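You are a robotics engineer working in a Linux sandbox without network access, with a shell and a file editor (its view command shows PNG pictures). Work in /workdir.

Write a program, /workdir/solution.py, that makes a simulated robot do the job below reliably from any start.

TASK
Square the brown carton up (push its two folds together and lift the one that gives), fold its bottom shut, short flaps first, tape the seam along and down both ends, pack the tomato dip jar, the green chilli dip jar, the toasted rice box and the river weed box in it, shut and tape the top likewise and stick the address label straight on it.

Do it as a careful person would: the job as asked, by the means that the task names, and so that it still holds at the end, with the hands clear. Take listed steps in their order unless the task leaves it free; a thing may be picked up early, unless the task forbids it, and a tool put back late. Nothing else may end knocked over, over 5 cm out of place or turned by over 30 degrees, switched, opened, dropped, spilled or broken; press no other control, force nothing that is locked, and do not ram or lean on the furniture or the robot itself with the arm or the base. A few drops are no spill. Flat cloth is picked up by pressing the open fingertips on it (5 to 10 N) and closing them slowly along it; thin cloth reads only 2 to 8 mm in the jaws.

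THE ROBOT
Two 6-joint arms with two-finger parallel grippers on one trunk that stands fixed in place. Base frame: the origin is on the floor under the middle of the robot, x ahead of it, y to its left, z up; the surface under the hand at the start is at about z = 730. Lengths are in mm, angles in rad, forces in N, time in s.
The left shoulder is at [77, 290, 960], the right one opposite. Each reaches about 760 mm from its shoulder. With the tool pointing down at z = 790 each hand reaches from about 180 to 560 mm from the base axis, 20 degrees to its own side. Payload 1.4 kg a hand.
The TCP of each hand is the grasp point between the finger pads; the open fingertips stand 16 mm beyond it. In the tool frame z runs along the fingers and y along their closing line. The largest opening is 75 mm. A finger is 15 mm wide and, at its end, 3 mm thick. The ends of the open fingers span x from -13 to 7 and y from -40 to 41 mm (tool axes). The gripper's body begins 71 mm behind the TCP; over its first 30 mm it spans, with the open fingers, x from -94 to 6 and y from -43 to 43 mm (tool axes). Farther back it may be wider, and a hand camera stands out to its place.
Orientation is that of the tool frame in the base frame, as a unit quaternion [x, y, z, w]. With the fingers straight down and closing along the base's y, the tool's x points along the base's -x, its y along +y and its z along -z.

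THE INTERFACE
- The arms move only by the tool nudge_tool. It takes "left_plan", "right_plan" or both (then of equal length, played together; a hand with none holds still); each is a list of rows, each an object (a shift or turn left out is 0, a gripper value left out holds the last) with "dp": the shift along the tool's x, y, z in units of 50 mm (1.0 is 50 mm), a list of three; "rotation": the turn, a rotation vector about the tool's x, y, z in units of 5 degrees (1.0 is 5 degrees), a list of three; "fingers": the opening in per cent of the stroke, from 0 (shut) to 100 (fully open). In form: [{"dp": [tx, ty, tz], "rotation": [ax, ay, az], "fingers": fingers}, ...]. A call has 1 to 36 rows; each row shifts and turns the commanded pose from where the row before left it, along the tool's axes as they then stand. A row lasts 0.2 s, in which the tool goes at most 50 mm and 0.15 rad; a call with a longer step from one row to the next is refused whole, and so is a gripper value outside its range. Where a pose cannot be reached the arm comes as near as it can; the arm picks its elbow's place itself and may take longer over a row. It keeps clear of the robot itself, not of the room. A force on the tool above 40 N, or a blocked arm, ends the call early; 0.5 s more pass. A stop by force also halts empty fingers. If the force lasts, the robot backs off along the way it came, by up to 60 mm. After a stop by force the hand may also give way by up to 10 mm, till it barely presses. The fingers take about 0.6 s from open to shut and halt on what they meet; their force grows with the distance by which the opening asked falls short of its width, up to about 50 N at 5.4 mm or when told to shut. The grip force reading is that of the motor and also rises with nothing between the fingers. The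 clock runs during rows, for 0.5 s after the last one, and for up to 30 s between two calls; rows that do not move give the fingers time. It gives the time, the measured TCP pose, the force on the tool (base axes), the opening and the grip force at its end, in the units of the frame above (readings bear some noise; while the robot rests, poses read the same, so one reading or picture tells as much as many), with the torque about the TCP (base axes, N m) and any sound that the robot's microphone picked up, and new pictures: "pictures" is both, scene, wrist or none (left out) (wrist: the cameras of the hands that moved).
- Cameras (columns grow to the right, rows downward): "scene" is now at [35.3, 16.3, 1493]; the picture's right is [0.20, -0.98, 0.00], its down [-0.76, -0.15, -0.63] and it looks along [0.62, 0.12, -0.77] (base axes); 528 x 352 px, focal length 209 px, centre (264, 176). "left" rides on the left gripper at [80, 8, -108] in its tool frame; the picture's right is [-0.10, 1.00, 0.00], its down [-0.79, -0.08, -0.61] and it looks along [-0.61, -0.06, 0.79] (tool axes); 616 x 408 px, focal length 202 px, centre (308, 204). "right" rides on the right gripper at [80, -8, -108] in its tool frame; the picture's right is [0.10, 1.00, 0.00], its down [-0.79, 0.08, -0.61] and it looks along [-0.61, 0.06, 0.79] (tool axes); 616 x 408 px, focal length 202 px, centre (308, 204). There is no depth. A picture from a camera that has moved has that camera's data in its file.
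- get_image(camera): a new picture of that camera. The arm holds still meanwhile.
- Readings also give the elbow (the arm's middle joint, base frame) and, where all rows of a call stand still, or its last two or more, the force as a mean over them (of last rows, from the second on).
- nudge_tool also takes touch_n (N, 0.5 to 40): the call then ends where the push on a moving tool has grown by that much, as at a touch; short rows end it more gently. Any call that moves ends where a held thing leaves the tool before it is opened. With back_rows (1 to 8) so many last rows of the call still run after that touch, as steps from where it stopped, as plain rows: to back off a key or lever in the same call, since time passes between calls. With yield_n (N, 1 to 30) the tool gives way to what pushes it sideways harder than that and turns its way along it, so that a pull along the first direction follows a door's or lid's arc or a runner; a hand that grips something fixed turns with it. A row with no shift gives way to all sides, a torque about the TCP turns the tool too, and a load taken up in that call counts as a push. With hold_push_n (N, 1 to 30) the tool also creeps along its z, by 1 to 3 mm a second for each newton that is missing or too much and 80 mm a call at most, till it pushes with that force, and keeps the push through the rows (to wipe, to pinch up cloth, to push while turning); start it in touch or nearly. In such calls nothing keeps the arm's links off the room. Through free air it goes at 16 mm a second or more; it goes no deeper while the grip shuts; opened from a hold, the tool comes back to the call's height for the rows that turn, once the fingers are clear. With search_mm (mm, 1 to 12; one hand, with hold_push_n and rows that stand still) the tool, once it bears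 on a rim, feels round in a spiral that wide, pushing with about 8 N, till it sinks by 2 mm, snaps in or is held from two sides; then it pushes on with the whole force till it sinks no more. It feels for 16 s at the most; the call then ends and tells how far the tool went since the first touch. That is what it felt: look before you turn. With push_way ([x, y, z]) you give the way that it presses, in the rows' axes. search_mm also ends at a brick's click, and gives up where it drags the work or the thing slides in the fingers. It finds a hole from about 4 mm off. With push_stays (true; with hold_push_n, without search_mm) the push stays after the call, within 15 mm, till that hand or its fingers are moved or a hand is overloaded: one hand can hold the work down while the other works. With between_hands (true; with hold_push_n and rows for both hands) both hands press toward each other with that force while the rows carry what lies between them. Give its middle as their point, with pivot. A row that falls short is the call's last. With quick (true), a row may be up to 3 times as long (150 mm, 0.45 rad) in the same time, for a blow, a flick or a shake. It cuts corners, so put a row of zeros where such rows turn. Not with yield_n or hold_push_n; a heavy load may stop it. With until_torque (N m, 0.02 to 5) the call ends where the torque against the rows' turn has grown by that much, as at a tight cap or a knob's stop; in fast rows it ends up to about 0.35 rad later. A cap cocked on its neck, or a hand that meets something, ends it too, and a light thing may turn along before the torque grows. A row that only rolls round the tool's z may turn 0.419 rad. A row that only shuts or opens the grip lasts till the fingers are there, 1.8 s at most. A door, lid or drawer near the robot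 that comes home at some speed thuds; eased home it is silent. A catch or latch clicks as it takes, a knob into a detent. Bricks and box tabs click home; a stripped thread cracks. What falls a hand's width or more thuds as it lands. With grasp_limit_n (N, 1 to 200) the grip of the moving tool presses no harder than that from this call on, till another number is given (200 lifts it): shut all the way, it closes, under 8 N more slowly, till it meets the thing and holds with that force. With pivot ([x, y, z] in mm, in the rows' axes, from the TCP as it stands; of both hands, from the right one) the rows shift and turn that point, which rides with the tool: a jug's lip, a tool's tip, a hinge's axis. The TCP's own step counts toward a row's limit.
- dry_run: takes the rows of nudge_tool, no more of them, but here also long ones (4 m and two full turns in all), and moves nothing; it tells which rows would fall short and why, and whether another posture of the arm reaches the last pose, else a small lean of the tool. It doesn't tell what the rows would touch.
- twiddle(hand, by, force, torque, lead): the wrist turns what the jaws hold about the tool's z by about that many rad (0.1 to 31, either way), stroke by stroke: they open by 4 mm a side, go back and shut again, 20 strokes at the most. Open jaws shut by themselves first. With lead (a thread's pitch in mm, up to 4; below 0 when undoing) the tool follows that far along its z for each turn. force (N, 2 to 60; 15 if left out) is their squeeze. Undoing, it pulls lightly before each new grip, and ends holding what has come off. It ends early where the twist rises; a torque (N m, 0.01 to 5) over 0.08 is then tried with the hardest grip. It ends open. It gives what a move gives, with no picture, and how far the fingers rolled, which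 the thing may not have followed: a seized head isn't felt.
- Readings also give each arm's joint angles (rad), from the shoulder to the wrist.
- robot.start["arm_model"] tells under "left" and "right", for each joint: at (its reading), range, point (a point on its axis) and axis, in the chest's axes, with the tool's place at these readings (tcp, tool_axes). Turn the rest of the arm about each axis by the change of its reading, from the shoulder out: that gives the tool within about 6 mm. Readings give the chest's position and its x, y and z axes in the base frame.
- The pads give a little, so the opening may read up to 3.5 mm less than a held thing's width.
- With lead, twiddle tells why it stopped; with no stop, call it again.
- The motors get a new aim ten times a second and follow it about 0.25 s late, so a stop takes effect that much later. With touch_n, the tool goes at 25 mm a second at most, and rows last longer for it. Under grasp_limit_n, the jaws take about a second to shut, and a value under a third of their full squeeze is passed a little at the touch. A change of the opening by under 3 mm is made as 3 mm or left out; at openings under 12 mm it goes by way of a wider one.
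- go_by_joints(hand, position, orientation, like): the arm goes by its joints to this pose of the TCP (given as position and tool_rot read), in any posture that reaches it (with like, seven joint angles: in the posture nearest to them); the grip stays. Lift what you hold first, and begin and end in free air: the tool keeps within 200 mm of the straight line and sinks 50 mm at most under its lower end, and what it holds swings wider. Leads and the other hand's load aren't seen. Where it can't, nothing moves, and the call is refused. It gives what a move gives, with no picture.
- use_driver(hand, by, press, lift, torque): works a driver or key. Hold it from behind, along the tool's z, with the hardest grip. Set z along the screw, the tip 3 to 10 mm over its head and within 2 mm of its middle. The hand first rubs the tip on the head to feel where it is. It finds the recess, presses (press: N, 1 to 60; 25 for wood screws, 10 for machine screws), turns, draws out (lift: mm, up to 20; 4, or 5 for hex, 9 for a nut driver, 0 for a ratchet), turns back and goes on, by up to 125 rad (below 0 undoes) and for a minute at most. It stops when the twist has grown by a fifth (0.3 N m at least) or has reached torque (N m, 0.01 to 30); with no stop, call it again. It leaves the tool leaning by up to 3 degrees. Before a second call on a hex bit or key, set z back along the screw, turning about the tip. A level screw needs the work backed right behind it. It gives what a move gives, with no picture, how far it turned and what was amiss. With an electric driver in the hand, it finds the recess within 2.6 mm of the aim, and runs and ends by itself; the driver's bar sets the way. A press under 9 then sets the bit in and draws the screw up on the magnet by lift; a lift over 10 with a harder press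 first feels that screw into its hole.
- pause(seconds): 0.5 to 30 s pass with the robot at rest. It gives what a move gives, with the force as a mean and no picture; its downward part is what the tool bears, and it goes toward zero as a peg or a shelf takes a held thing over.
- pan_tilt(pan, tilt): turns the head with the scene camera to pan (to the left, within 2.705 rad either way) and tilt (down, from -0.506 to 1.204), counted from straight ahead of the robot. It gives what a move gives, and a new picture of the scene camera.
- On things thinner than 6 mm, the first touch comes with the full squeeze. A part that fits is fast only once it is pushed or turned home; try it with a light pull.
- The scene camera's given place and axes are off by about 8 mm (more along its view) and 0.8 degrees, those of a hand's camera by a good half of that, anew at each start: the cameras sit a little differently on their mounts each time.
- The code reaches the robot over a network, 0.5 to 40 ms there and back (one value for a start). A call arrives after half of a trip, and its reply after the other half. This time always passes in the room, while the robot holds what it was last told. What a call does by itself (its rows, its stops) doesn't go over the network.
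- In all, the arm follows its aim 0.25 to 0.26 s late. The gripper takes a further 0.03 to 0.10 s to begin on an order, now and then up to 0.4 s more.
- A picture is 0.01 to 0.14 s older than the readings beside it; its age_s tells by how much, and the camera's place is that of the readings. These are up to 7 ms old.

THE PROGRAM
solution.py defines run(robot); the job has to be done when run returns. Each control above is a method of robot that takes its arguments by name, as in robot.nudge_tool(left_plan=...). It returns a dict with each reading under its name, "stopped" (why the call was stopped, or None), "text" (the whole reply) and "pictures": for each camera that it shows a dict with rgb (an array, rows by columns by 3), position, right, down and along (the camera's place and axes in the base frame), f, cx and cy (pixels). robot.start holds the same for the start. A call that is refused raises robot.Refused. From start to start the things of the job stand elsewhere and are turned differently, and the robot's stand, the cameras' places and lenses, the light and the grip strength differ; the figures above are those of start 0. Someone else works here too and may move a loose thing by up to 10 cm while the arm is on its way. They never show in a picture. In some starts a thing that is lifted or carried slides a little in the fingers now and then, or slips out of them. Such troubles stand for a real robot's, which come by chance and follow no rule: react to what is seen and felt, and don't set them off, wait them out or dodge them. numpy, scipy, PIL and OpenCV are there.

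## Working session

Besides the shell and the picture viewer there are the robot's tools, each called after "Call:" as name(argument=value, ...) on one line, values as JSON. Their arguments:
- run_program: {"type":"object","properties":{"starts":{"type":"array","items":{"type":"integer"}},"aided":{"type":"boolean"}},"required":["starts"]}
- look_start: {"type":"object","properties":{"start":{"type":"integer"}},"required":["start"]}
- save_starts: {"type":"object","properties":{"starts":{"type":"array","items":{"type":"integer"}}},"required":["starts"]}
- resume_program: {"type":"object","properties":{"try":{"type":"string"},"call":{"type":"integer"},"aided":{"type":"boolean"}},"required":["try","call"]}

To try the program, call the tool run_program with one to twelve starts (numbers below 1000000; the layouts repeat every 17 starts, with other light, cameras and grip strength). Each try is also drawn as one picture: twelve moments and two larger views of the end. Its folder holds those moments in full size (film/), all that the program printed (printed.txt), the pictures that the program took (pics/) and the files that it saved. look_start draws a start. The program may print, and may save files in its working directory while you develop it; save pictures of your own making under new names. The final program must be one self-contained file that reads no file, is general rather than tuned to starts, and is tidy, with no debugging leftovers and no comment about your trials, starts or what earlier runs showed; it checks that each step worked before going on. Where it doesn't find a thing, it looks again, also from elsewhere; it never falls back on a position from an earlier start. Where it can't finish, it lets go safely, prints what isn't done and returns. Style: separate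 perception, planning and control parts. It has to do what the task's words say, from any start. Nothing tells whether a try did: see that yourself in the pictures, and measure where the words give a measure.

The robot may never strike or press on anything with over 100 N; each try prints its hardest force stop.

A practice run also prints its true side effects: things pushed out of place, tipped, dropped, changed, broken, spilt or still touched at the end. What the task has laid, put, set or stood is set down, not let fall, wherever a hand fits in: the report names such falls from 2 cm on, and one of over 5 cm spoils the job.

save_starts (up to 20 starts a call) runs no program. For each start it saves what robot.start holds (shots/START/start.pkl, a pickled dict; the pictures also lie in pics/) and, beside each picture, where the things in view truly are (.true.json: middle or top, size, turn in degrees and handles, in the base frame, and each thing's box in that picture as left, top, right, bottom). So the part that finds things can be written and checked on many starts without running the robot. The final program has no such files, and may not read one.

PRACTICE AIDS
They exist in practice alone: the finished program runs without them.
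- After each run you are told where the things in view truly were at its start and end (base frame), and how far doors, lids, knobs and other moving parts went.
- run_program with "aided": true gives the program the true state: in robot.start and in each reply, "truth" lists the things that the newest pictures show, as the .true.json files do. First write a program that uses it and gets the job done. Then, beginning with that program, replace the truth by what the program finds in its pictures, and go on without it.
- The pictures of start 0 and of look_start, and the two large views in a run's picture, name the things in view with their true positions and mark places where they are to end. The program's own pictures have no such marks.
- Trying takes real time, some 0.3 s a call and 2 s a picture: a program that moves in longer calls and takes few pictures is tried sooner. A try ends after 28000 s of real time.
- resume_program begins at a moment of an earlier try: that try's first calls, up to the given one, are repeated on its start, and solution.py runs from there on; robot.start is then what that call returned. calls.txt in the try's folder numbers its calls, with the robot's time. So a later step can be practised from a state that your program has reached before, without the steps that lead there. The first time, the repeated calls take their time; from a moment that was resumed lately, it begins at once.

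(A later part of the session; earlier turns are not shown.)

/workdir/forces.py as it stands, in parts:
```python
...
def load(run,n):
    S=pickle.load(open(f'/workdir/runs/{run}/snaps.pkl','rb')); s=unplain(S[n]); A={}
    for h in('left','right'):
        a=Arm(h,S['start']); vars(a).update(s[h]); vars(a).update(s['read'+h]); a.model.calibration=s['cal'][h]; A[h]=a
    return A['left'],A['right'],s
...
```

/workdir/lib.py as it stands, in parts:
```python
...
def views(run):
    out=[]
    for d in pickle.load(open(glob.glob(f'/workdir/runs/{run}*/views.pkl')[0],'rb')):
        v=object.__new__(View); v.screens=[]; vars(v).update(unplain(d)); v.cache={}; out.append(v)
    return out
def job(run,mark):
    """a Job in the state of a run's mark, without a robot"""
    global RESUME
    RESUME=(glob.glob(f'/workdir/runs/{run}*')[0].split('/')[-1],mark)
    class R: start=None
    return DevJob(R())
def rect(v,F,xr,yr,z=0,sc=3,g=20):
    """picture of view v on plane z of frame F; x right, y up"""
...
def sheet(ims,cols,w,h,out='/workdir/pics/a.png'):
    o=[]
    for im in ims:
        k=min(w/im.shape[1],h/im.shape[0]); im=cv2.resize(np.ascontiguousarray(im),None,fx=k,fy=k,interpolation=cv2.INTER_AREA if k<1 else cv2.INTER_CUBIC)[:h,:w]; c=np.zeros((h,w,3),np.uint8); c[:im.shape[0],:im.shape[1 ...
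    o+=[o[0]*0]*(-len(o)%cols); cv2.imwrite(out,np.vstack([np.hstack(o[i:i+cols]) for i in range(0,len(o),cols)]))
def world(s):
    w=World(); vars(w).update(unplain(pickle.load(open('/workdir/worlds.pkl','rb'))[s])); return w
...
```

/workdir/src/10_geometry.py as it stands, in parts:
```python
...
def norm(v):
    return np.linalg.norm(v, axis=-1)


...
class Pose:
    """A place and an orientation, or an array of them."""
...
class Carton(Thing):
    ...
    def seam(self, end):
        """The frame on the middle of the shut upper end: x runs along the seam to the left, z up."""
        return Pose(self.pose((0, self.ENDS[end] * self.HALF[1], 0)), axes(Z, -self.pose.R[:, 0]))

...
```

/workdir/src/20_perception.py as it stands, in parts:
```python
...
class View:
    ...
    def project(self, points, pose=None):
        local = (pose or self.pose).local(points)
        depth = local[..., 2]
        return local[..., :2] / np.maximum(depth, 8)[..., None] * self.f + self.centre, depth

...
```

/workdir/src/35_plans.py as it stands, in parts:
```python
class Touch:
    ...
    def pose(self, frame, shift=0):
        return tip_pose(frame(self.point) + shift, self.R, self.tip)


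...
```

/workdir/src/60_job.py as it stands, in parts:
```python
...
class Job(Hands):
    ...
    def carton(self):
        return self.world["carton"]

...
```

```bash
cd /workdir && cat > t.py <<'E'
from lib import *
j=job('102_start5','taped2'); V=views(sys.argv[1]); seam=j.carton.seam('top')
R=[v for v in V if v.name=='right'][-1]; L=[v for v in V if v.name=='left'][-1]; S=V[-1]
wr=seam*Pose((-108.5,0,0),np.column_stack([-Y,Z,-X])); wl=seam*Pose((108.5,0,0),np.column_stack([Y,Z,X]))
sheet([R.rgb[...,::-1],L.rgb[...,::-1],rect(S,seam,(-120,120),(-90,90)),rect(R,wr,(-80,80),(-110,10)),rect(L,wl,(-80,80),(-110,10)),rect(L,seam,(-120,120),(-90,90))],3,480,350)
E
python t.py 103
```

```text
(no output)
```

View /workdir/pics/a.png

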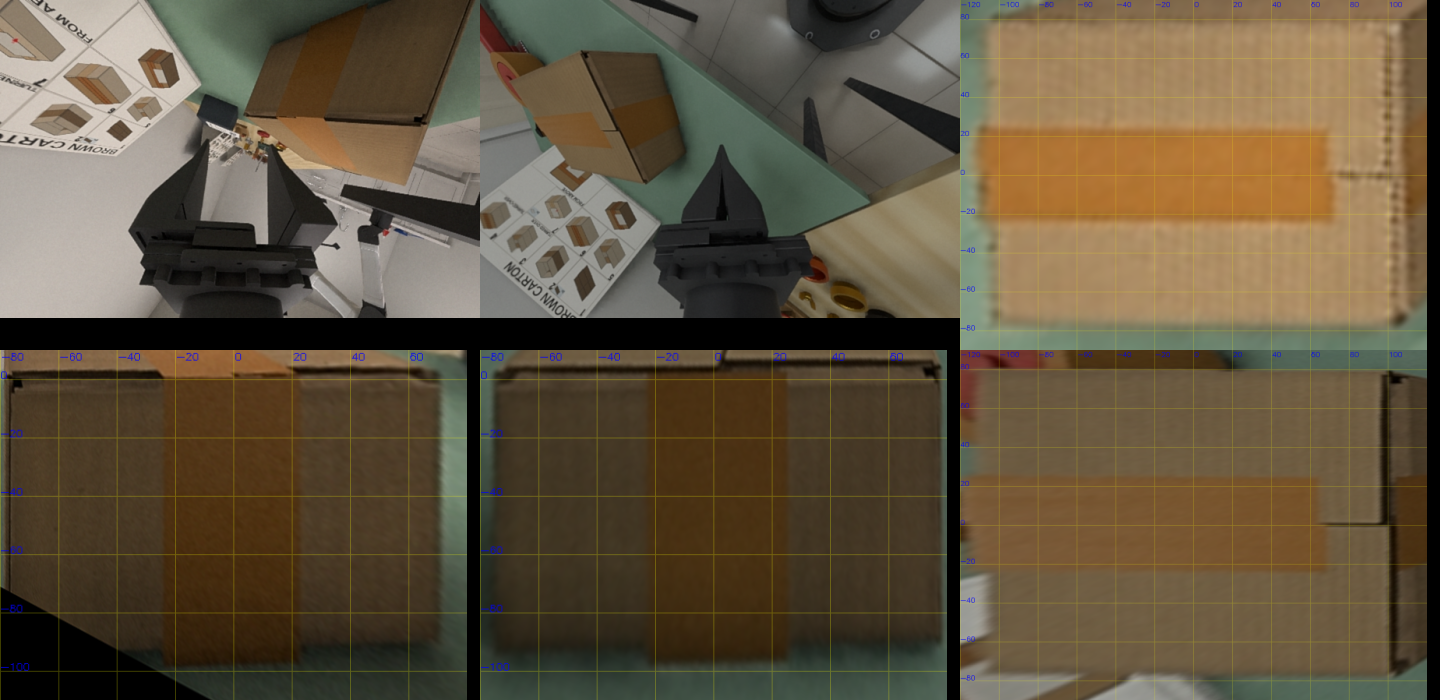

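```bash
cd /workdir && grep "^\[\(90[1-6]\|91[4-9]\|92[0-2]\)\]" runs/102_start5/log.txt | sed 's/L \[.* R \[/R [/; s/  */ /g' | cut -c1-150; echo; grep "^\[\(41[3-9]\|42[0-2]\)\]" runs/097_start5/log.txt | sed 's/L \[.* R \[/R [/; s/  */ /g' | cut -c1-150; cat > t.py <<'E'
from lib import *
j=job('102_start5','taped2'); V=[v for v in views('102_start5') if v.n in (876,877)]
print([(v.name,v.n) for v in V]); 
sheet([v.rgb[...,::-1] for v in V],2,616,408)
E
python t.py; ls runs/097_start5/pics/*.png | tail -5
```

```text
[901] R [ 608. -272. 1030.] lag[-1. 1. -4.] w21.8
[902] >> heard: rip
[902] R [ 608. -271. 1030.] lag[-1. -0. -4.] p[-0. 0. -2.] F[ 2. -1. 1.] w21.8
[903] R [ 605. -268. 1028.] lag[ 2. -4. -2.] p[-1. 1. -4.] F[0. 0. 1.] w21.8
[904] >> heard: rip
[904] R [ 604. -266. 1028.] lag[ 3. -6. -2.] p[-1. 1. -6.] F[ 2. -2. 4.] w21.8
[905] >> heard: rip
[905] R [ 575. -230. 1032.] lag[-0. -3. -3.] p[-1. 1. -6.] F[ 2. -1. 5.] w21.8
[906] >> heard: rip
[906] R [ 546. -191. 1036.] lag[-4. -1. -4.] p[-1. 1. -6.] F[-1. -1. 1.] w21.8
[915] >> heard: rip
[915] R [ 484. -116. 1037.] lag[-7. 2. -4.] p[-0. 0. -6.] F[0. 0. 4.] w21.8
[916] >> heard: rip
[916] R [ 415. -38. 1017.] lag[-1. 1. -4.] p[-0. 0. -6.] F[0. 0. 2.] w21.8
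[917] >> heard: rip
[917] R [359. 25. 978.] lag[-1. 6. -3.] p[-0. 1. -6.] F[ 0. -1. 2.] w21.8
[918] R [358. 26. 976.] lag[-1. 5. -1.] p[-0. 0. -4.] F[-0. -0. 0.] w21.8
[919] R [358. 26. 976.] lag[-1. 6. -2.] p[-0. 0. -2.] F[-1. 1. -2.] w21.8
[920] R [357. 27. 974.] lag[-1. 5. -1.] w21.8
[921] R [333. 56. 962.] lag[-1. 7. 2.] w21.8
[922] R [324. 66. 922.] lag[2. 3. 1.] w21.8

[413] L [235. 435. 988.] lag[-0. -3. -3.] w23.6
[415] >> heard: rip, rip
[415] R [ 486. -109. 1114.] lag[-2. 2. -3.] p[-0. 0. -6.] F[ 1. -1. 1.] w21.8
[415] roller [16. -3. 15.] goal [20. 0. 12.]
[416] >> heard: rip, rip
[416] R [ 422. -29. 1094.] lag[ 0. 1. -3.] p[-0. 0. -6.] F[-0. 0. 2.] w21.8
[416] roller [58. -1. 15.] goal [58. 0. 12.]
[417] >> heard: rip
[417] R [ 365. 40. 1056.] lag[ 1. 3. -4.] p[-0. 0. -6.] F[-0. -1. 3.] w21.8
[417] roller [94. 2. 15.] goal [95. 0. 12.]
[418] R [ 365. 40. 1056.] lag[ 0. 4. -4.] p[-0. 0. -3.] F[ 0. -1. -1.] w21.8
[419] R [ 364. 40. 1055.] lag[ 0. 4. -5.] w21.8
[419] roller [93. 3. 17.] goal [95. 0. 13.]
[420] R [ 330. 83. 1022.] lag[ 0. 5. -4.] w21.8
[420] roller [122. 4. 18.] goal [124. 0. 15.]
[421] R [320. 97. 954.] lag[ 0. 5. -5.] w21.8
[421] roller [121. 4. -11.] goal [124. 0. -14.]
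[422] after TRUE carton [ 507. -155. 854.] yaw -52 Y[ -0. 0. -100.] sh 90 Fb=90 Bb=90 Lb=90
[422] == middle
[('right', 876), ('scene', 877)]
runs/097_start5/pics/500_scene.png
runs/097_start5/pics/510_right.png
runs/097_start5/pics/512_scene.png
runs/097_start5/pics/513_left.png
runs/097_start5/pics/514_right.png
```

```bash
cd /workdir && ls runs/061_start5/ | head -20; for r in 059 060 061; do f=$(ls runs/${r}_start5/*.py 2>/dev/null | head -1); [ -n "$f" ] && echo "--- $f" && sed -n '/^def main/,$p' $f | head -48; done; ls *.py old* 2>/dev/null
```

```text
calls.txt
film
film.png
pics
printed.txt
snaps.pkl
solution.py
views.pkl
--- runs/059_start5/solution.py
def main(b):
    L,R=b.left,b.right
    c=b.box(); t=b.T['address label']; P=b.gauge*Pose(t['centre'],rz(t['yaw']+90))
    def lab(tag,cam='scene'):
        b.look(cam); t=b.seen.get('address label'); print(f'[{b.n}]',tag,t and {k:v for k,v in t.items() if k not in('name','box')},'tip',b.gauge.local(L.pose(FINGERTIP)),'w',L.width)
    p,r=grid((65,70,75,80,85),(-90,90)); g=tip_pose(vec(-57+16,0,0),down(0,p,r),vec(-3,0,16)); G=P*g
    sp=b.space(L,30,carton=c,skip=('gun','label'))
    m=sp.rate(Pose.stack([G,G.backed(50),G.moved(-100*P.R[:,0]+60*Z)],1)); print(m.round(2)); i=int(np.argmax(m+p/200)); g=g[i]; G=G[i]; print(p[i],r[i])
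    b.go(L,G.backed(50),30,carton=c,skip=('gun',)); b.settle(L); lab('before','left'); b.move(left=G,speed=50); b.settle(L,tries=1); lab('around','left'); b.grip(L,0); lab('shut','left')
    b.move(left=G.moved(-25*P.R[:,0]+10*Z),speed=40); lab('pulled','left'); b.state(arms=[L])
    b.move(left=G.moved(-60*P.R[:,0]+60*Z),speed=60); lab('up','left'); lab('up')
    S=seam(c,'bottom'); Q=Pose(S((0,25,0)),S.R@rz(180)); print(Q.p)
    for tilt in (0,10,20,30):
        H=Q*Pose((57,0,0),ry(tilt))*Pose((-57,0,0))*g; print(tilt,b.space(L,0,carton=c,touch=True,skip=('gun',)).rate(Pose.stack([H,H.moved(40*Z)])[None]))
    H=Q*Pose((57,0,0),ry(10))*Pose((-57,0,0))*g
    b.go(L,H.moved(60*Z),carton=c,skip=('gun',)); b.settle(L); lab('over','left'); lab('over')
--- runs/060_start5/solution.py
def main(b):
    L,R=b.left,b.right
    c=b.box()
    def lab(tag,cam='scene'):
        b.look(cam); t=b.seen.get('address label'); print(f'[{b.n}]',tag,t and {k:v for k,v in t.items() if k not in('name','box','size')},'tip',b.gauge.local(L.pose(FINGERTIP)),'w',L.width)
    H=L.goal.moved(-60*Z); S=seam(c,'bottom'); along=-S.R[:,0]
    b.move(left=H.moved(35*Z),speed=60); lab('35')
    b.move(left=H.moved(15*Z+0*along),speed=40); lab('15')
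    b.move(left=H.moved(-5*Z+4*along),speed=40); lab('-5'); lab('-5','left')
    b.move(left=H.moved(-14*Z+5*along),speed=40); lab('-14'); 
    b.move(left=H.moved(-14*Z-10*along),speed=40); lab('pull 15'); b.box()
    b.move(left=H.moved(-5*Z+5*along),speed=40)
    b.grip(L,12); lab('open'); lab('open','left')
    b.move(left=H.moved(-5*Z-35*along),speed=30); lab('away'); lab('away','left')
    b.move(left=H.moved(40*Z-65*along),speed=60); lab('away'); lab('away','left'); b.box()
--- runs/061_start5/solution.py
def main(b):
    L,R=b.left,b.right
    c=b.box(); g=b.mem['g']
    def lab(tag,cam='scene'):
        b.look(cam); t=b.seen.get('address label'); print(f'[{b.n}]',tag,t and {k:v for k,v in t.items() if k not in('name','box','size')},'tip',b.gauge.local(L.pose(FINGERTIP)),'lag',L.lag,L.force)
    G=on_table(580,-440,48); b.go(R,(G*g).moved(60*Z),carton=c,skip=('gun',)); lay_gun(b,G,g); R.held=None; b.look('scene')
    S=seam(c,'bottom'); along=-S.R[:,0]
    t=b.T['address label']; at=b.gauge(t['centre']); at[2]=S.p[2]+1
    p,s,r=grid(range(0,41,10),range(-40,41,10),range(-90,91,30)); Rm=down(heading(at-R.model.chain.base),p)@rx(s)@rz(r)
    tip=FINGER[np.argmin((Rm@FINGER[:4].T)[:,2],-1)]; P=tip_pose(at+15*along,Rm,tip)
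    i=b.space(R,0,carton=c,touch=True,free_balls=14,skip=('label',)).best(Pose.stack([P,P.moved(40*Z),P.moved(-50*along)],1)[:,:2],1+Rm[:,2,2]); P=P[i]; tip=tip[i]; print(p[i],s[i],r[i])
    b.go(R,P.moved(40*Z),0,carton=c,skip=('label',)); b.settle(R); b.move(right=P,speed=40); b.bear(R,-6*Z,tip); lab('pressed'); lab('pressed','right')
    H=L.goal
    for d in (10,20,35,50):
        b.move(left=H.moved(-d*along),speed=30); lab(d)
    lab('','left'); b.move(left=H.moved(-70*along+50*Z),speed=60); lab('away'); lab('away','left'); lab('away','right'); b.box()
chk.py
crop.py
devh.py
fake.py
forces.py
lib.py
maps.py
mkworlds.py
mont.py
solution.py
sub.py
summ.py
t.py
t2.py
view.py
x.py
x_fold.py

old:
36_vA.py
62_vA.py
cal1.pkl
cal1.py
cal2.py
cal3.py
cal4.py
cal5.pkl
cal5.py
cal6.py
calib0.pkl
calib11.pkl
calib13.pkl
calib5.pkl
calib5_old.pkl
calib7.pkl
dev.py
kin.py
plib.py
src_070
src_071
src_v1
stiff.py
t_survey.py
x1.py
xlib.py
```

```bash
cd /workdir && for r in 059 060 061; do grep -v ">>" runs/${r}_start5/printed.txt | cut -c1-190 | head -22; done; python - <<'E'
import json,glob
for f in sorted(glob.glob('/workdir/shots/5/pics/*scene*.true.json')):
    for t in json.load(open(f)):
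        if 'label' in t['name'] or 'carton' == t['name'][-6:]: print({k:v for k,v in t.items() if k!='box'})
E
ls runs/061_start5/pics/*.png; python - <<'E'
import cv2
im=cv2.imread('/workdir/runs/103_start5/film.png'); print(im.shape)
E
ls pics | head -30
```

```text
[417]  box [ 462. -149.  852.] X [ 27. -96.  -0.] Y [   3.    1. -100.] shear 89 Fb=90 Ft=-27 Rb=90 Bb=90 Lb=90
[ 1.   1.   1.   1.   1.   1.   1.   0.7  0.4 -0.8]
80.0 -90.0
   anchor left 0.4
[423] before {'centre': [736.0, 132.0, 805.0], 'size': [76.0, 114.0, 0.0], 'yaw': -97.0, 'tilt': 0, 'foot_top_z': [804.0, 806.0]} tip [646.2 140.6 813.1] w 30.2
[426] around {'centre': [736.0, 132.0, 805.0], 'size': [76.0, 114.0, 0.0], 'yaw': -97.0, 'tilt': 0, 'foot_top_z': [804.0, 806.0]} tip [695.  133.3 804.5] w 30.2
[428] shut {'centre': [736.0, 132.0, 808.0], 'size': [76.0, 114.0, 0.0], 'yaw': -97.0, 'tilt': 0, 'foot_top_z': [805.0, 812.0]} tip [695.  133.3 804.2] w 0.0
[430] pulled {'centre': [711.0, 137.0, 811.0], 'size': [76.0, 114.0, 0.0], 'yaw': -97.0, 'tilt': 6, 'foot_top_z': [805.0, 816.0]} tip [670.2 138.2 810. ] w 0.0
[430]  | L tip[664.  136.7 810. ] lag[-0.  -1.1  5. ] F[ 1. -0. -2.] w0.0
[432] up {'centre': [672.0, 145.0, 844.0], 'size': [76.0, 114.0, 0.0], 'yaw': -97.0, 'tilt': 25, 'foot_top_z': [823.0, 865.0]} tip [634.7 143.4 858.8] w 0.0
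[433] up {'centre': [672.0, 145.0, 843.0], 'size': [76.0, 114.0, 0.0], 'yaw': -97.0, 'tilt': 26, 'foot_top_z': [822.0, 865.0]} tip [634.7 143.4 858.8] w 0.0
[ 437.2 -156.2  900.9]
0 [-0.4]
10 [1.]
20 [1.]
30 [1.]
   anchor left 1.0
[437] over {'centre': [454.0, -144.0, 954.0], 'size': [76.0, 114.0, 0.0], 'yaw': -162.0, 'tilt': 35, 'foot_top_z': [924.0, 985.0]} tip [ 428.7 -116.3  977.2] w 0.2
[438] over {'centre': [454.0, -144.0, 954.0], 'size': [76.0, 114.0, 0.0], 'yaw': -162.0, 'tilt': 35, 'foot_top_z': [924.0, 985.0]} tip [ 428.7 -116.3  977.2] w 0.2
calls 438
[439]  box [ 451. -154.  852.] X [ 27. -96.   0.] Y [   3.    1. -100.] shear 89 Fb=90 Ft=-27 Rb=90 Bb=90 Lb=90
[441] 35 {'centre': [454.0, -144.0, 936.0], 'yaw': -162.0, 'tilt': 37, 'foot_top_z': [904.0, 968.0]} tip [ 429.2 -116.1  959.1] w 0.2
[443] 15 {'centre': [456.0, -149.0, 925.0], 'yaw': -162.0, 'tilt': 25, 'foot_top_z': [901.0, 949.0]} tip [ 429.  -118.   939.7] w 0.2
[445] -5 {'centre': [458.0, -155.0, 914.0], 'yaw': -162.0, 'tilt': 12, 'foot_top_z': [901.0, 927.0]} tip [ 430.6 -120.8  919.1] w 0.2
[446] -5 {'centre': [458.0, -155.0, 914.0], 'yaw': -162.0, 'tilt': 13, 'foot_top_z': [901.0, 927.0]} tip [ 430.6 -120.8  919.1] w 0.2
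[448] -14 {'centre': [459.0, -156.0, 910.0], 'yaw': -162.0, 'tilt': 3, 'foot_top_z': [901.0, 919.0]} tip [ 431.3 -121.4  910.5] w 0.2
[450] pull 15 {'centre': [452.0, -147.0, 909.0], 'yaw': -162.0, 'tilt': 2, 'foot_top_z': [901.0, 917.0]} tip [ 426.4 -110.2  909.6] w 0.2
[451]  box [ 445. -147.  852.] X [ 26. -96.  -0.] Y [   2.    1. -100.] shear 89 Fb=90 Ft=-27 Rb=90 Bb=90 Lb=90
[454] open {'centre': [457.0, -154.0, 911.0], 'yaw': -163.0, 'tilt': 9, 'foot_top_z': [901.0, 921.0]} tip [ 429.9 -120.9  918.1] w 12.2
[455] open {'centre': [457.0, -154.0, 911.0], 'yaw': -163.0, 'tilt': 9, 'foot_top_z': [901.0, 921.0]} tip [ 429.9 -120.9  918.1] w 12.2
[457] away {'centre': [445.0, -120.0, 908.0], 'yaw': -163.0, 'tilt': 8, 'foot_top_z': [901.0, 915.0]} tip [419.5 -84.7 912.6] w 12.2
[458] away {'centre': [445.0, -120.0, 908.0], 'yaw': -163.0, 'tilt': 8, 'foot_top_z': [901.0, 915.0]} tip [419.5 -84.7 912.6] w 12.2
[460] away {'centre': [435.0, -81.0, 935.0], 'yaw': -164.0, 'tilt': 54, 'foot_top_z': [901.0, 968.0]} tip [412.8 -55.9 958.5] w 12.2
[461] away {'centre': [435.0, -81.0, 935.0], 'yaw': -164.0, 'tilt': 54, 'foot_top_z': [901.0, 968.0]} tip [412.8 -55.9 958.5] w 12.2
[462]  box [424. -66. 852.] X [ 25. -97.   0.] Y [   3.    0. -100.] shear 89 Fb=90 Ft=-27 Rb=90 Bb=90 Lb=90
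calls 462
[456]  box [ 449. -154.  852.] X [ 26. -96.  -0.] Y [   2.    1. -100.] shear 89 Fb=90 Ft=-27 Rb=90 Bb=90 Lb=90
[462] laid | R tip[ 547.3 -503.   741.3] lag[-1.3  1.2 -0.5] F[ 2. -2. -1.] w21.8
10.0 0.0 -30.0
[472] pressed {'centre': [457.0, -155.0, 911.0], 'yaw': -162.0, 'tilt': 4, 'foot_top_z': [901.0, 921.0]} tip [ 429.8 -121.6  918.1] lag [-0.3  0.2 -5.2] [-0.7 -0.1  0.4]
[473] pressed {'centre': [457.0, -155.0, 911.0], 'yaw': -162.0, 'tilt': 4, 'foot_top_z': [901.0, 921.0]} tip [ 429.8 -121.6  918.1] lag [-0.3  0.2 -5.2] [-0.7 -0.1  0.4]
[475] 10 {'centre': [457.0, -154.0, 907.0], 'yaw': -162.0, 'tilt': 4, 'foot_top_z': [901.0, 913.0]} tip [ 427.4 -115.2  912.8] lag [-0.6  3.5 -0. ] [ 2.2 -1.2 -1. ]
[477] 20 {'centre': [457.0, -153.0, 904.0], 'yaw': -162.0, 'tilt': 4, 'foot_top_z': [901.0, 907.0]} tip [ 425.  -104.3  911.6] lag [-0.7  2.3  1.2] [ 0.9 -1.7 -0.3]
[479] 35 {'centre': [457.0, -153.0, 904.0], 'yaw': -162.0, 'tilt': 4, 'foot_top_z': [901.0, 907.0]} tip [421.  -90.1 912.6] lag [-0.6  2.6  0.1] [ 1.  -1.2  0.2]
[481] 50 {'centre': [457.0, -153.0, 904.0], 'yaw': -162.0, 'tilt': 4, 'foot_top_z': [901.0, 907.0]} tip [417.5 -75.6 912.6] lag [-1.   2.6  0.2] [ 0.6 -0.4  0.8]
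[482]  {'centre': [457.0, -153.0, 904.0], 'yaw': -162.0, 'tilt': 4, 'foot_top_z': [901.0, 907.0]} tip [417.5 -75.6 912.6] lag [-1.   2.6  0.2] [ 0.6 -0.4  0.8]
[484] away {'centre': [457.0, -153.0, 904.0], 'yaw': -162.0, 'tilt': 4, 'foot_top_z': [901.0, 907.0]} tip [411.5 -55.3 964.1] lag [-0.2  1.5 -1.2] [-0.1  0.1 -2. ]
[485] away {'centre': [457.0, -153.0, 904.0], 'yaw': -162.0, 'tilt': 4, 'foot_top_z': [901.0, 907.0]} tip [411.5 -55.3 964.1] lag [-0.2  1.5 -1.2] [-0.1  0.1 -2. ]
[486] away {'centre': [457.0, -153.0, 904.0], 'yaw': -162.0, 'tilt': 4, 'foot_top_z': [901.0, 907.0]} tip [411.5 -55.3 964.1] lag [-0.2  1.5 -1.2] [-0.1  0.1 -2. ]
[487]  box [ 449. -154.  852.] X [ 26. -96.  -0.] Y [   2.    1. -100.] shear 89 Fb=89 Ft=-27 Rb=90 Bb=90 Lb=90
calls 487
runs/061_start5/pics/524_left.png
runs/061_start5/pics/525_scene.png
runs/061_start5/pics/534_scene.png
runs/061_start5/pics/541_scene.png
runs/061_start5/pics/542_right.png
runs/061_start5/pics/544_scene.png
runs/061_start5/pics/546_scene.png
runs/061_start5/pics/548_scene.png
runs/061_start5/pics/550_scene.png
runs/061_start5/pics/551_left.png
runs/061_start5/pics/553_scene.png
runs/061_start5/pics/554_left.png
runs/061_start5/pics/555_right.png
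runs/061_start5/pics/556_scene.png
(1000, 1280, 3)
a.png
b.pngTraceback (most recent call last):
  File "<stdin>", line 4, in <module>
TypeError: string indices must be integers, not 'str'
```

```bash
cd /workdir && python - <<'E'
import cv2,numpy as np,glob
from lib import *
j=job('102_start5','taped2'); T=j.world.table; f,sp=T.leaflet; print(f.p,sp)
best=[]
for run in ('102_start5','103_start5','099_start5','098_start5'):
    for v in views(run):
        if v.name=='scene': continue
        c=f((60,-0.3*sp,110)); px,d=v.project(c)
        if d>50 and (np.abs(px-v.centre)<v.centre*0.75).all(): best.append((norm(c-v.pose.p),run,v.n,v))
best.sort(key=lambda b:b[0]); print([(round(b[0]),b[1],b[2]) for b in best[:8]])
sheet([b[3].rgb[...,::-1] for b in best[:4]],2,616,408)
E
```

```text
[ 798.4 -223.7  730. ] 432.09763348447245
[(352, '102_start5', 876), (447, '102_start5', 747), (462, '102_start5', 826), (471, '102_start5', 816), (492, '102_start5', 757), (499, '102_start5', 838), (530, '102_start5', 830), (547, '099_start5', 670)]
```

View /workdir/pics/a.png

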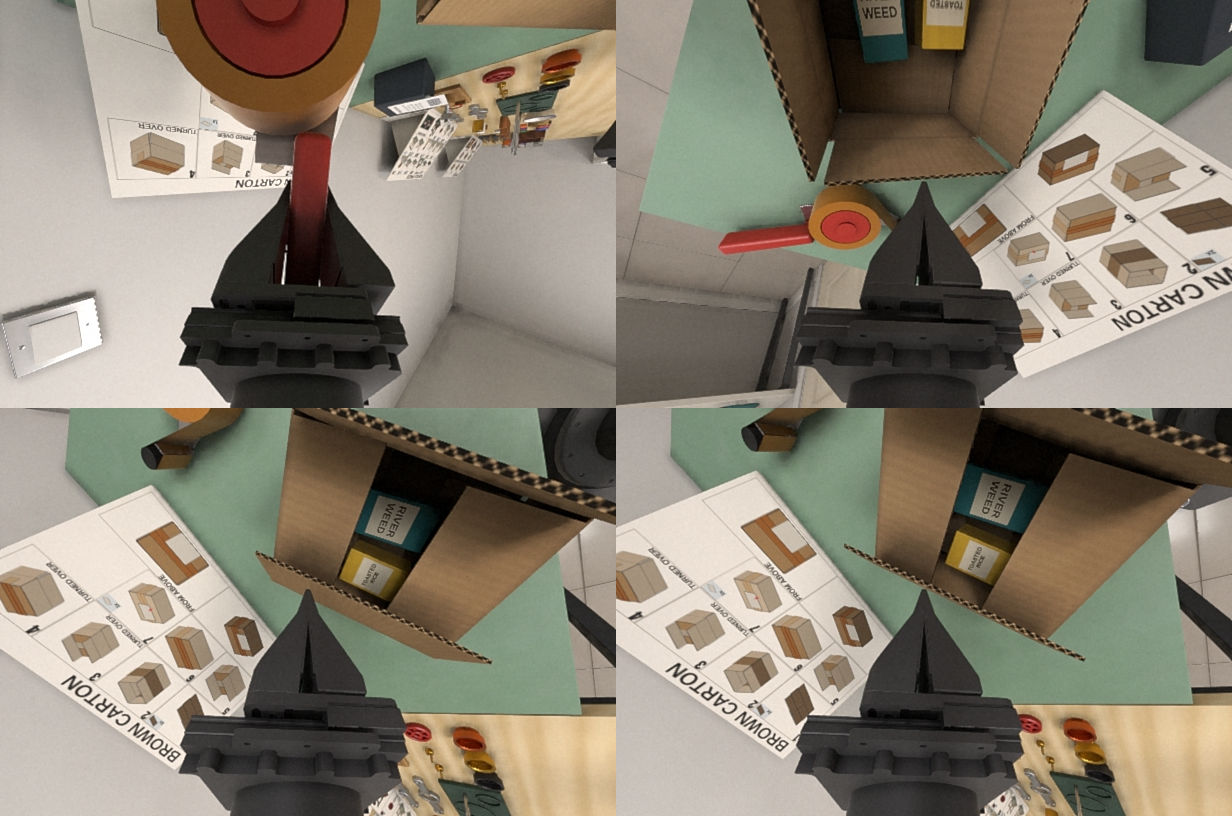

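```bash
cd /workdir && python - <<'E'
import cv2,numpy as np,glob
from lib import *
V={v.n:v for v in views('102_start5') if v.name=='right'}
a=V[826].rgb[...,::-1][90:230,110:230]; b=V[816].rgb[...,::-1][90:230,100:220]
ims=[cv2.warpAffine(cv2.resize(x,None,fx=5,fy=5,interpolation=cv2.INTER_CUBIC),cv2.getRotationMatrix2D((300,350),-128,1),(600,700)) for x in (a,b)]
sheet(ims,2,480,560)
E
python - <<'E'
import json,glob
for f in sorted(glob.glob('/workdir/start0/pics/*scene*.json'))+sorted(glob.glob('/workdir/shots/5/pics/*scene*.true.json')):
    d=json.load(open(f)); print(f, list(d)[:20] if isinstance(d,dict) else '')
    for k,v in (d.items() if isinstance(d,dict) else []):
        if isinstance(v,list) and v and isinstance(v[0],dict): print(k,[ {a:b for a,b in t.items() if a!='box'} for t in v if 'label' in str(t) or 'end' in str(t.get('name'))])
E
```

```text
/workdir/start0/pics/000_scene.json ['position', 'right', 'down', 'along', 'f', 'cx', 'cy', 'age_s']
/workdir/shots/5/pics/000_scene.true.json ['time_s', 'things']
things [{'name': 'address label', 'centre': [736.0, 132.0, 805.0], 'size': [76.0, 114.0, 0.0], 'yaw': -97.0, 'tilt': 0, 'foot_top_z': [804.0, 806.0]}]
```

View /workdir/pics/a.png

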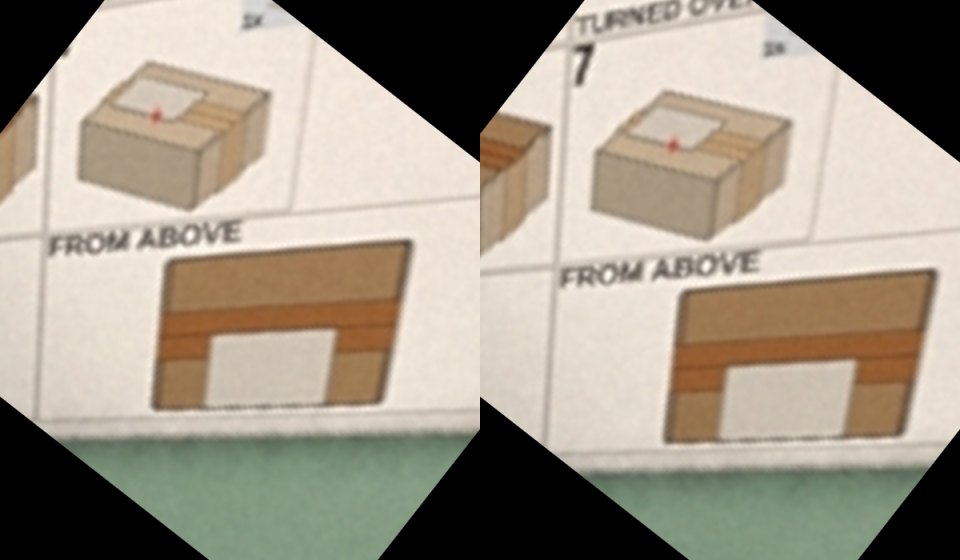

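```bash
cd /workdir && grep -n "^def down" -A8 src/10_geometry.py; grep -n "^FINGER\b" -A22 src/10_geometry.py; grep -n "^def twisted" -A5 src/10_geometry.py;  sed -n '/^class Sighting/,/^class Calibration/p' src/20_perception.py; sed -n '/^class World/,$p' src/25_finding.py
```

```text
96:def down(yaw=0, pitch=0, roll=0):
97-    """Fingers down, pitched forward, headed by yaw and rolled about themselves."""
98-    return rz(yaw) @ ry(-pitch) @ np.diag([-1.0, 1, -1]) @ rz(roll)
99-
100-
101-def grid(*ranges):
102-    """All combinations of the values, as one flat array for each range."""
103-    return [g.ravel().astype(float) for g in np.meshgrid(*ranges, indexing="ij")]
104-
181:FINGER = finger_outline()
182-
183-
184-def foremost(R, way):
185-    """The corner of the shut fingertips that leads along a way."""
186-    return FINGER[np.argmax(apply(np.swapaxes(R, -1, -2), way) @ FINGER[:4].T, -1)]
187-
188-
189-def tip_pose(point, R, tip=FINGERTIP):
190-    """The tool pose that puts a point of the tool at a place."""
191-    return Pose(point - apply(R, tip), R)
192-
193-
194-class Chain:
195-    """An arm's kinematics as its motors tell them."""
196-    JOINTS = [0, 1, 3, 4, 5, 6]
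197-    SHOULDER, UPPER, FORE, WRIST, HAND = 20.0, 264.0, vec(245, 0, 60), 74.0, vec(44, 0, 166.3)
198-    FOLDED_ELBOW = 2.55
199-    TOOL = np.array([[0.0, 0, 1], [0, 1, 0], [-1, 0, 0]])
200-
201-    def __init__(self, name, model):
202-        self.side = 1 if name == "right" else -1
203-        self.base = vec(60, -300 * self.side, 960)
163:def twisted(pose, change):
164-    return Pose(pose.p + change[:3], exp_rot(change[3:6]) @ pose.R)
165-
166-
167-def on_table(x, y, yaw, height=0.0):
168-    return Pose(np.stack(np.broadcast_arrays(x, y, TABLE + height), -1), rz(yaw))
class Sighting:
    """The outer silhouette of some convex bodies in one view, and the edges found near it."""

    def __init__(self, view, pose, bodies, paints, reach):
        self.view, self.pose = view, pose
        self.trace(bodies)
        self.pixels, depth = view.project(self.points, pose)
        self.scale = view.f / np.maximum(depth, 25)
        self.shifts, self.found = np.zeros(len(depth)), np.zeros(len(depth), bool)
        self.good = self.found
        if len(depth):
            self.seek(paints, np.clip(reach * np.median(self.scale), 2, 45))

    def trace(self, bodies):
        """Set points along the silhouette; each is a blend of two of the bodies' vertices."""
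        vertices = np.vstack(bodies)
        pixels, depth = self.view.project(vertices, self.pose)
        ends, owners = [], []
        for k, first in enumerate(np.cumsum([0] + [len(body) for body in bodies[:-1]])):
            hull = first + cv2.convexHull(np.float32(pixels[first:first + len(bodies[k])]), returnPoints=False)[:, 0]
            ends += zip(hull, np.roll(hull, -1))
            owners += [k] * len(hull)
        (a, b), owners = np.array(ends).T, np.array(owners)
        length = norm(pixels[b] - pixels[a]) + 1e-9
        normals = (pixels[b] - pixels[a])[:, ::-1] * (1, -1) / length[:, None]
        step = 2.5 if self.view.name == "scene" else 5.0
        counts = np.minimum(length / step + 0.75, 60).astype(int) * (np.minimum(depth[a], depth[b]) > 8)
        edge = np.repeat(np.arange(len(a)), counts)
        part = (np.arange(len(edge)) - np.repeat(np.cumsum(counts) - counts, counts) + 0.5) / counts[edge]
        blend = np.eye(len(vertices))[a[edge]] * (1 - part[:, None]) + np.eye(len(vertices))[b[edge]] * part[:, None]
        points = blend @ vertices
        outside = self.view.project(points, self.pose)[0] + 2.5 * normals[edge]
        beyond = outside @ normals.T - (pixels[a] * normals).sum(1)
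        covered = (np.maximum.reduceat(beyond, np.unique(owners, return_index=True)[1], 1) < 1).any(1)
        keep = ~covered & self.view.sees(points)
        self.blend, self.points, self.normals = blend[keep], points[keep], normals[edge][keep]

    def seek(self, paints, reach):
        """Find across the silhouette where the paint ends, then the exact place of that edge."""
        offsets = np.arange(-round(reach) - 2, round(reach) + 2.1, 0.5)
        line = self.pixels[:, None] + offsets[:, None] * self.normals[:, None]
        profile = self.view.sample(self.view.likeness(*paints), line)
        steps = np.nan_to_num(profile[:, :-8] + profile[:, 2:-6] - profile[:, 6:-2] - profile[:, 8:]) / 2
        best = np.argmax(steps - 0.2 * np.abs(offsets[4:-4]) / reach, 1)
        rows, window = np.arange(len(best))[:, None], best[:, None] + np.arange(9)
        colours = np.stack([self.view.sample(channel, line[rows, window], 0)
                            for channel in np.moveaxis(self.view.colours(), -1, 0)], -1)
        contrast = colours[:, :1] - colours[:, -1:]
        cover = ((colours - colours[:, -1:]) * contrast).sum(-1) / ((contrast ** 2).sum(-1) + 1e-3)
        self.shifts = offsets[best] + 0.5 * (np.clip(cover, -0.2, 1.2).sum(1) - 0.5)
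        self.found = steps[rows[:, 0], best] > 0.4

    def gradients(self, pose, points):
        """How each point's picture moves outward as the point moves in the room."""
        local = pose.local(points)
        depth = np.maximum(local[:, 2:], 8)
        along = -(self.normals * local[:, :2]).sum(1, keepdims=True) / depth
        return np.hstack([self.normals, along]) * self.view.f / depth @ pose.R.T

    def by_camera(self, pose, points):
        """The same for the camera's shift and turn, both in base axes."""
        gradients = self.gradients(pose, points)
        return np.hstack([-gradients, -cross(points - pose.p, gradients)])


def leeway(shift, turn, lift=0.2, tilt=0.1):
    """How far a thing's pose may be off: in mm and degrees, along the table and off it."""
    return vec(shift, shift, lift, *np.radians([tilt, tilt, turn]))


class Fit:
    """A thing, changed till its silhouette lies on the edges in some views.

    The spread tells how far each of its values may be off, and the reach how far (mm)
    edges are sought at first. Each view's camera may give a little, too."""
    VIEW_SPREAD = leeway(1.0, 0.2, 1.0, 0.2)

    def __init__(self, views, thing, spread, reach, view_spread=VIEW_SPREAD):
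        count = len(spread)
        prior = np.diag(1 / np.concatenate([spread, *[view_spread] * len(views)]) ** 2)
        x = np.zeros(len(prior))
        for reach in [*np.geomspace(reach, 4, 2 + int(3 * np.log(reach / 4))), 4]:
            bodies = thing.changed(x[:count]).bodies()
            motions = derivative(lambda change: np.vstack(thing.changed(change).bodies()), x[:count])
            self.sightings, J = [], []
            for i, view in enumerate(views):
                own = slice(count + 6 * i, count + 6 * i + 6)
                sighting = Sighting(view, twisted(view.pose, x[own]), bodies, thing.paints, reach)
                rows = np.zeros((len(sighting.points), len(x)))
                rows[:, :count] = (sighting.blend @ motions * sighting.gradients(
                    sighting.pose, sighting.points)).sum(-1).T
                rows[:, own] = sighting.by_camera(sighting.pose, sighting.points)
                self.sightings.append(sighting)
                J.append(rows)
            x, errors, self.information = self.solve(x, np.vstack(J), prior, reach)
        self.change, self.cameras = x[:count], x[count:].reshape(-1, 6)
        self.thing = thing.changed(self.change)
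        for sighting, own in zip(self.sightings, np.split(errors, np.cumsum([len(rows) for rows in J]))):
            sighting.good = sighting.found & (np.abs(own) < 1 + 1.2 * sighting.scale)
        self.count = sum(sighting.good.sum() for sighting in self.sightings)
        self.quality = self.count / (len(errors) + 3)

    def solve(self, x, J, prior, reach):
        shifts, found, scale = (np.concatenate([getattr(sighting, name) for sighting in self.sightings])
                                for name in ("shifts", "found", "scale"))
        width = 0.4 + scale * reach / 6
        step = np.zeros(len(x))
        for loose in (4, 2, 1, 1):
            weights = found / (1 + ((J @ step - shifts) / (loose * width)) ** 2) ** 1.5 / (2 * width ** 2)
            information = J.T @ (J * weights[:, None]) + prior
            step = np.linalg.solve(information, J.T @ (weights * shifts) - prior @ x)
        return x + step, J @ step - shifts, information

    def doubt(self):
        """How far each value may still be off."""
        return np.sqrt(np.diag(np.linalg.inv(self.information)))[:len(self.change)]


def shut_fingertip(view, guess):
    """The pixel of the shut fingers' tip, or None."""
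    left, top = guess.astype(int) - (22, 22)
    patch = view.rgb[top:top + 56, left:left + 45].astype(np.float32).max(2)
    finger = np.percentile(patch[-6:], 15)
    ground = np.median(patch[:12])
    if ground < finger + 50 or np.percentile(patch[:8], 2) < (ground + finger) / 2:
        return None
    cover = np.clip((ground - patch) / (ground - finger), 0, 1)
    labels = cv2.connectedComponents((cover > 0.5).astype(np.uint8))[1]
    blob = labels == labels[-1, np.argmax(cv2.blur(cover, (9, 1))[-1])]
    row = np.argmax(blob.any(1))
    if not 6 < row < 42 or blob[row + 8].sum() > 16:
        return None
    columns = np.nonzero(blob[row + 1:row + 7])[1]
    column = int(round(columns.mean()))
    return vec(left + columns.mean() + 0.5, top + row + 2 - cover[row - 2:row + 2, column].sum())


class Calibration:
class World:
    """What is known of the room: the table, the things by their names, and the goods on the carton's floor."""
    TOP = Thing("table", [block((100, 1600), (-1200, 1200), (-200, 0))])

    def __init__(self):
        self.table, self.things, self.packed = None, {"table": self.TOP}, []

    def __getitem__(self, name):
        return self.things[name]

    def put(self, thing):
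        self.things[thing.name] = thing
        return thing

    def set_table(self, table):
        self.table = table
        self.put(Thing("surroundings", table.solids()).at(Pose()))

    def solids(self, *without):
        return [solid for name, thing in self.things.items() if name not in without for solid in thing.solids()]

    def goods(self):
        """The goods that are still on the table."""
        return [self.things[good.name] for good in GOODS if good.name in self.things]
```

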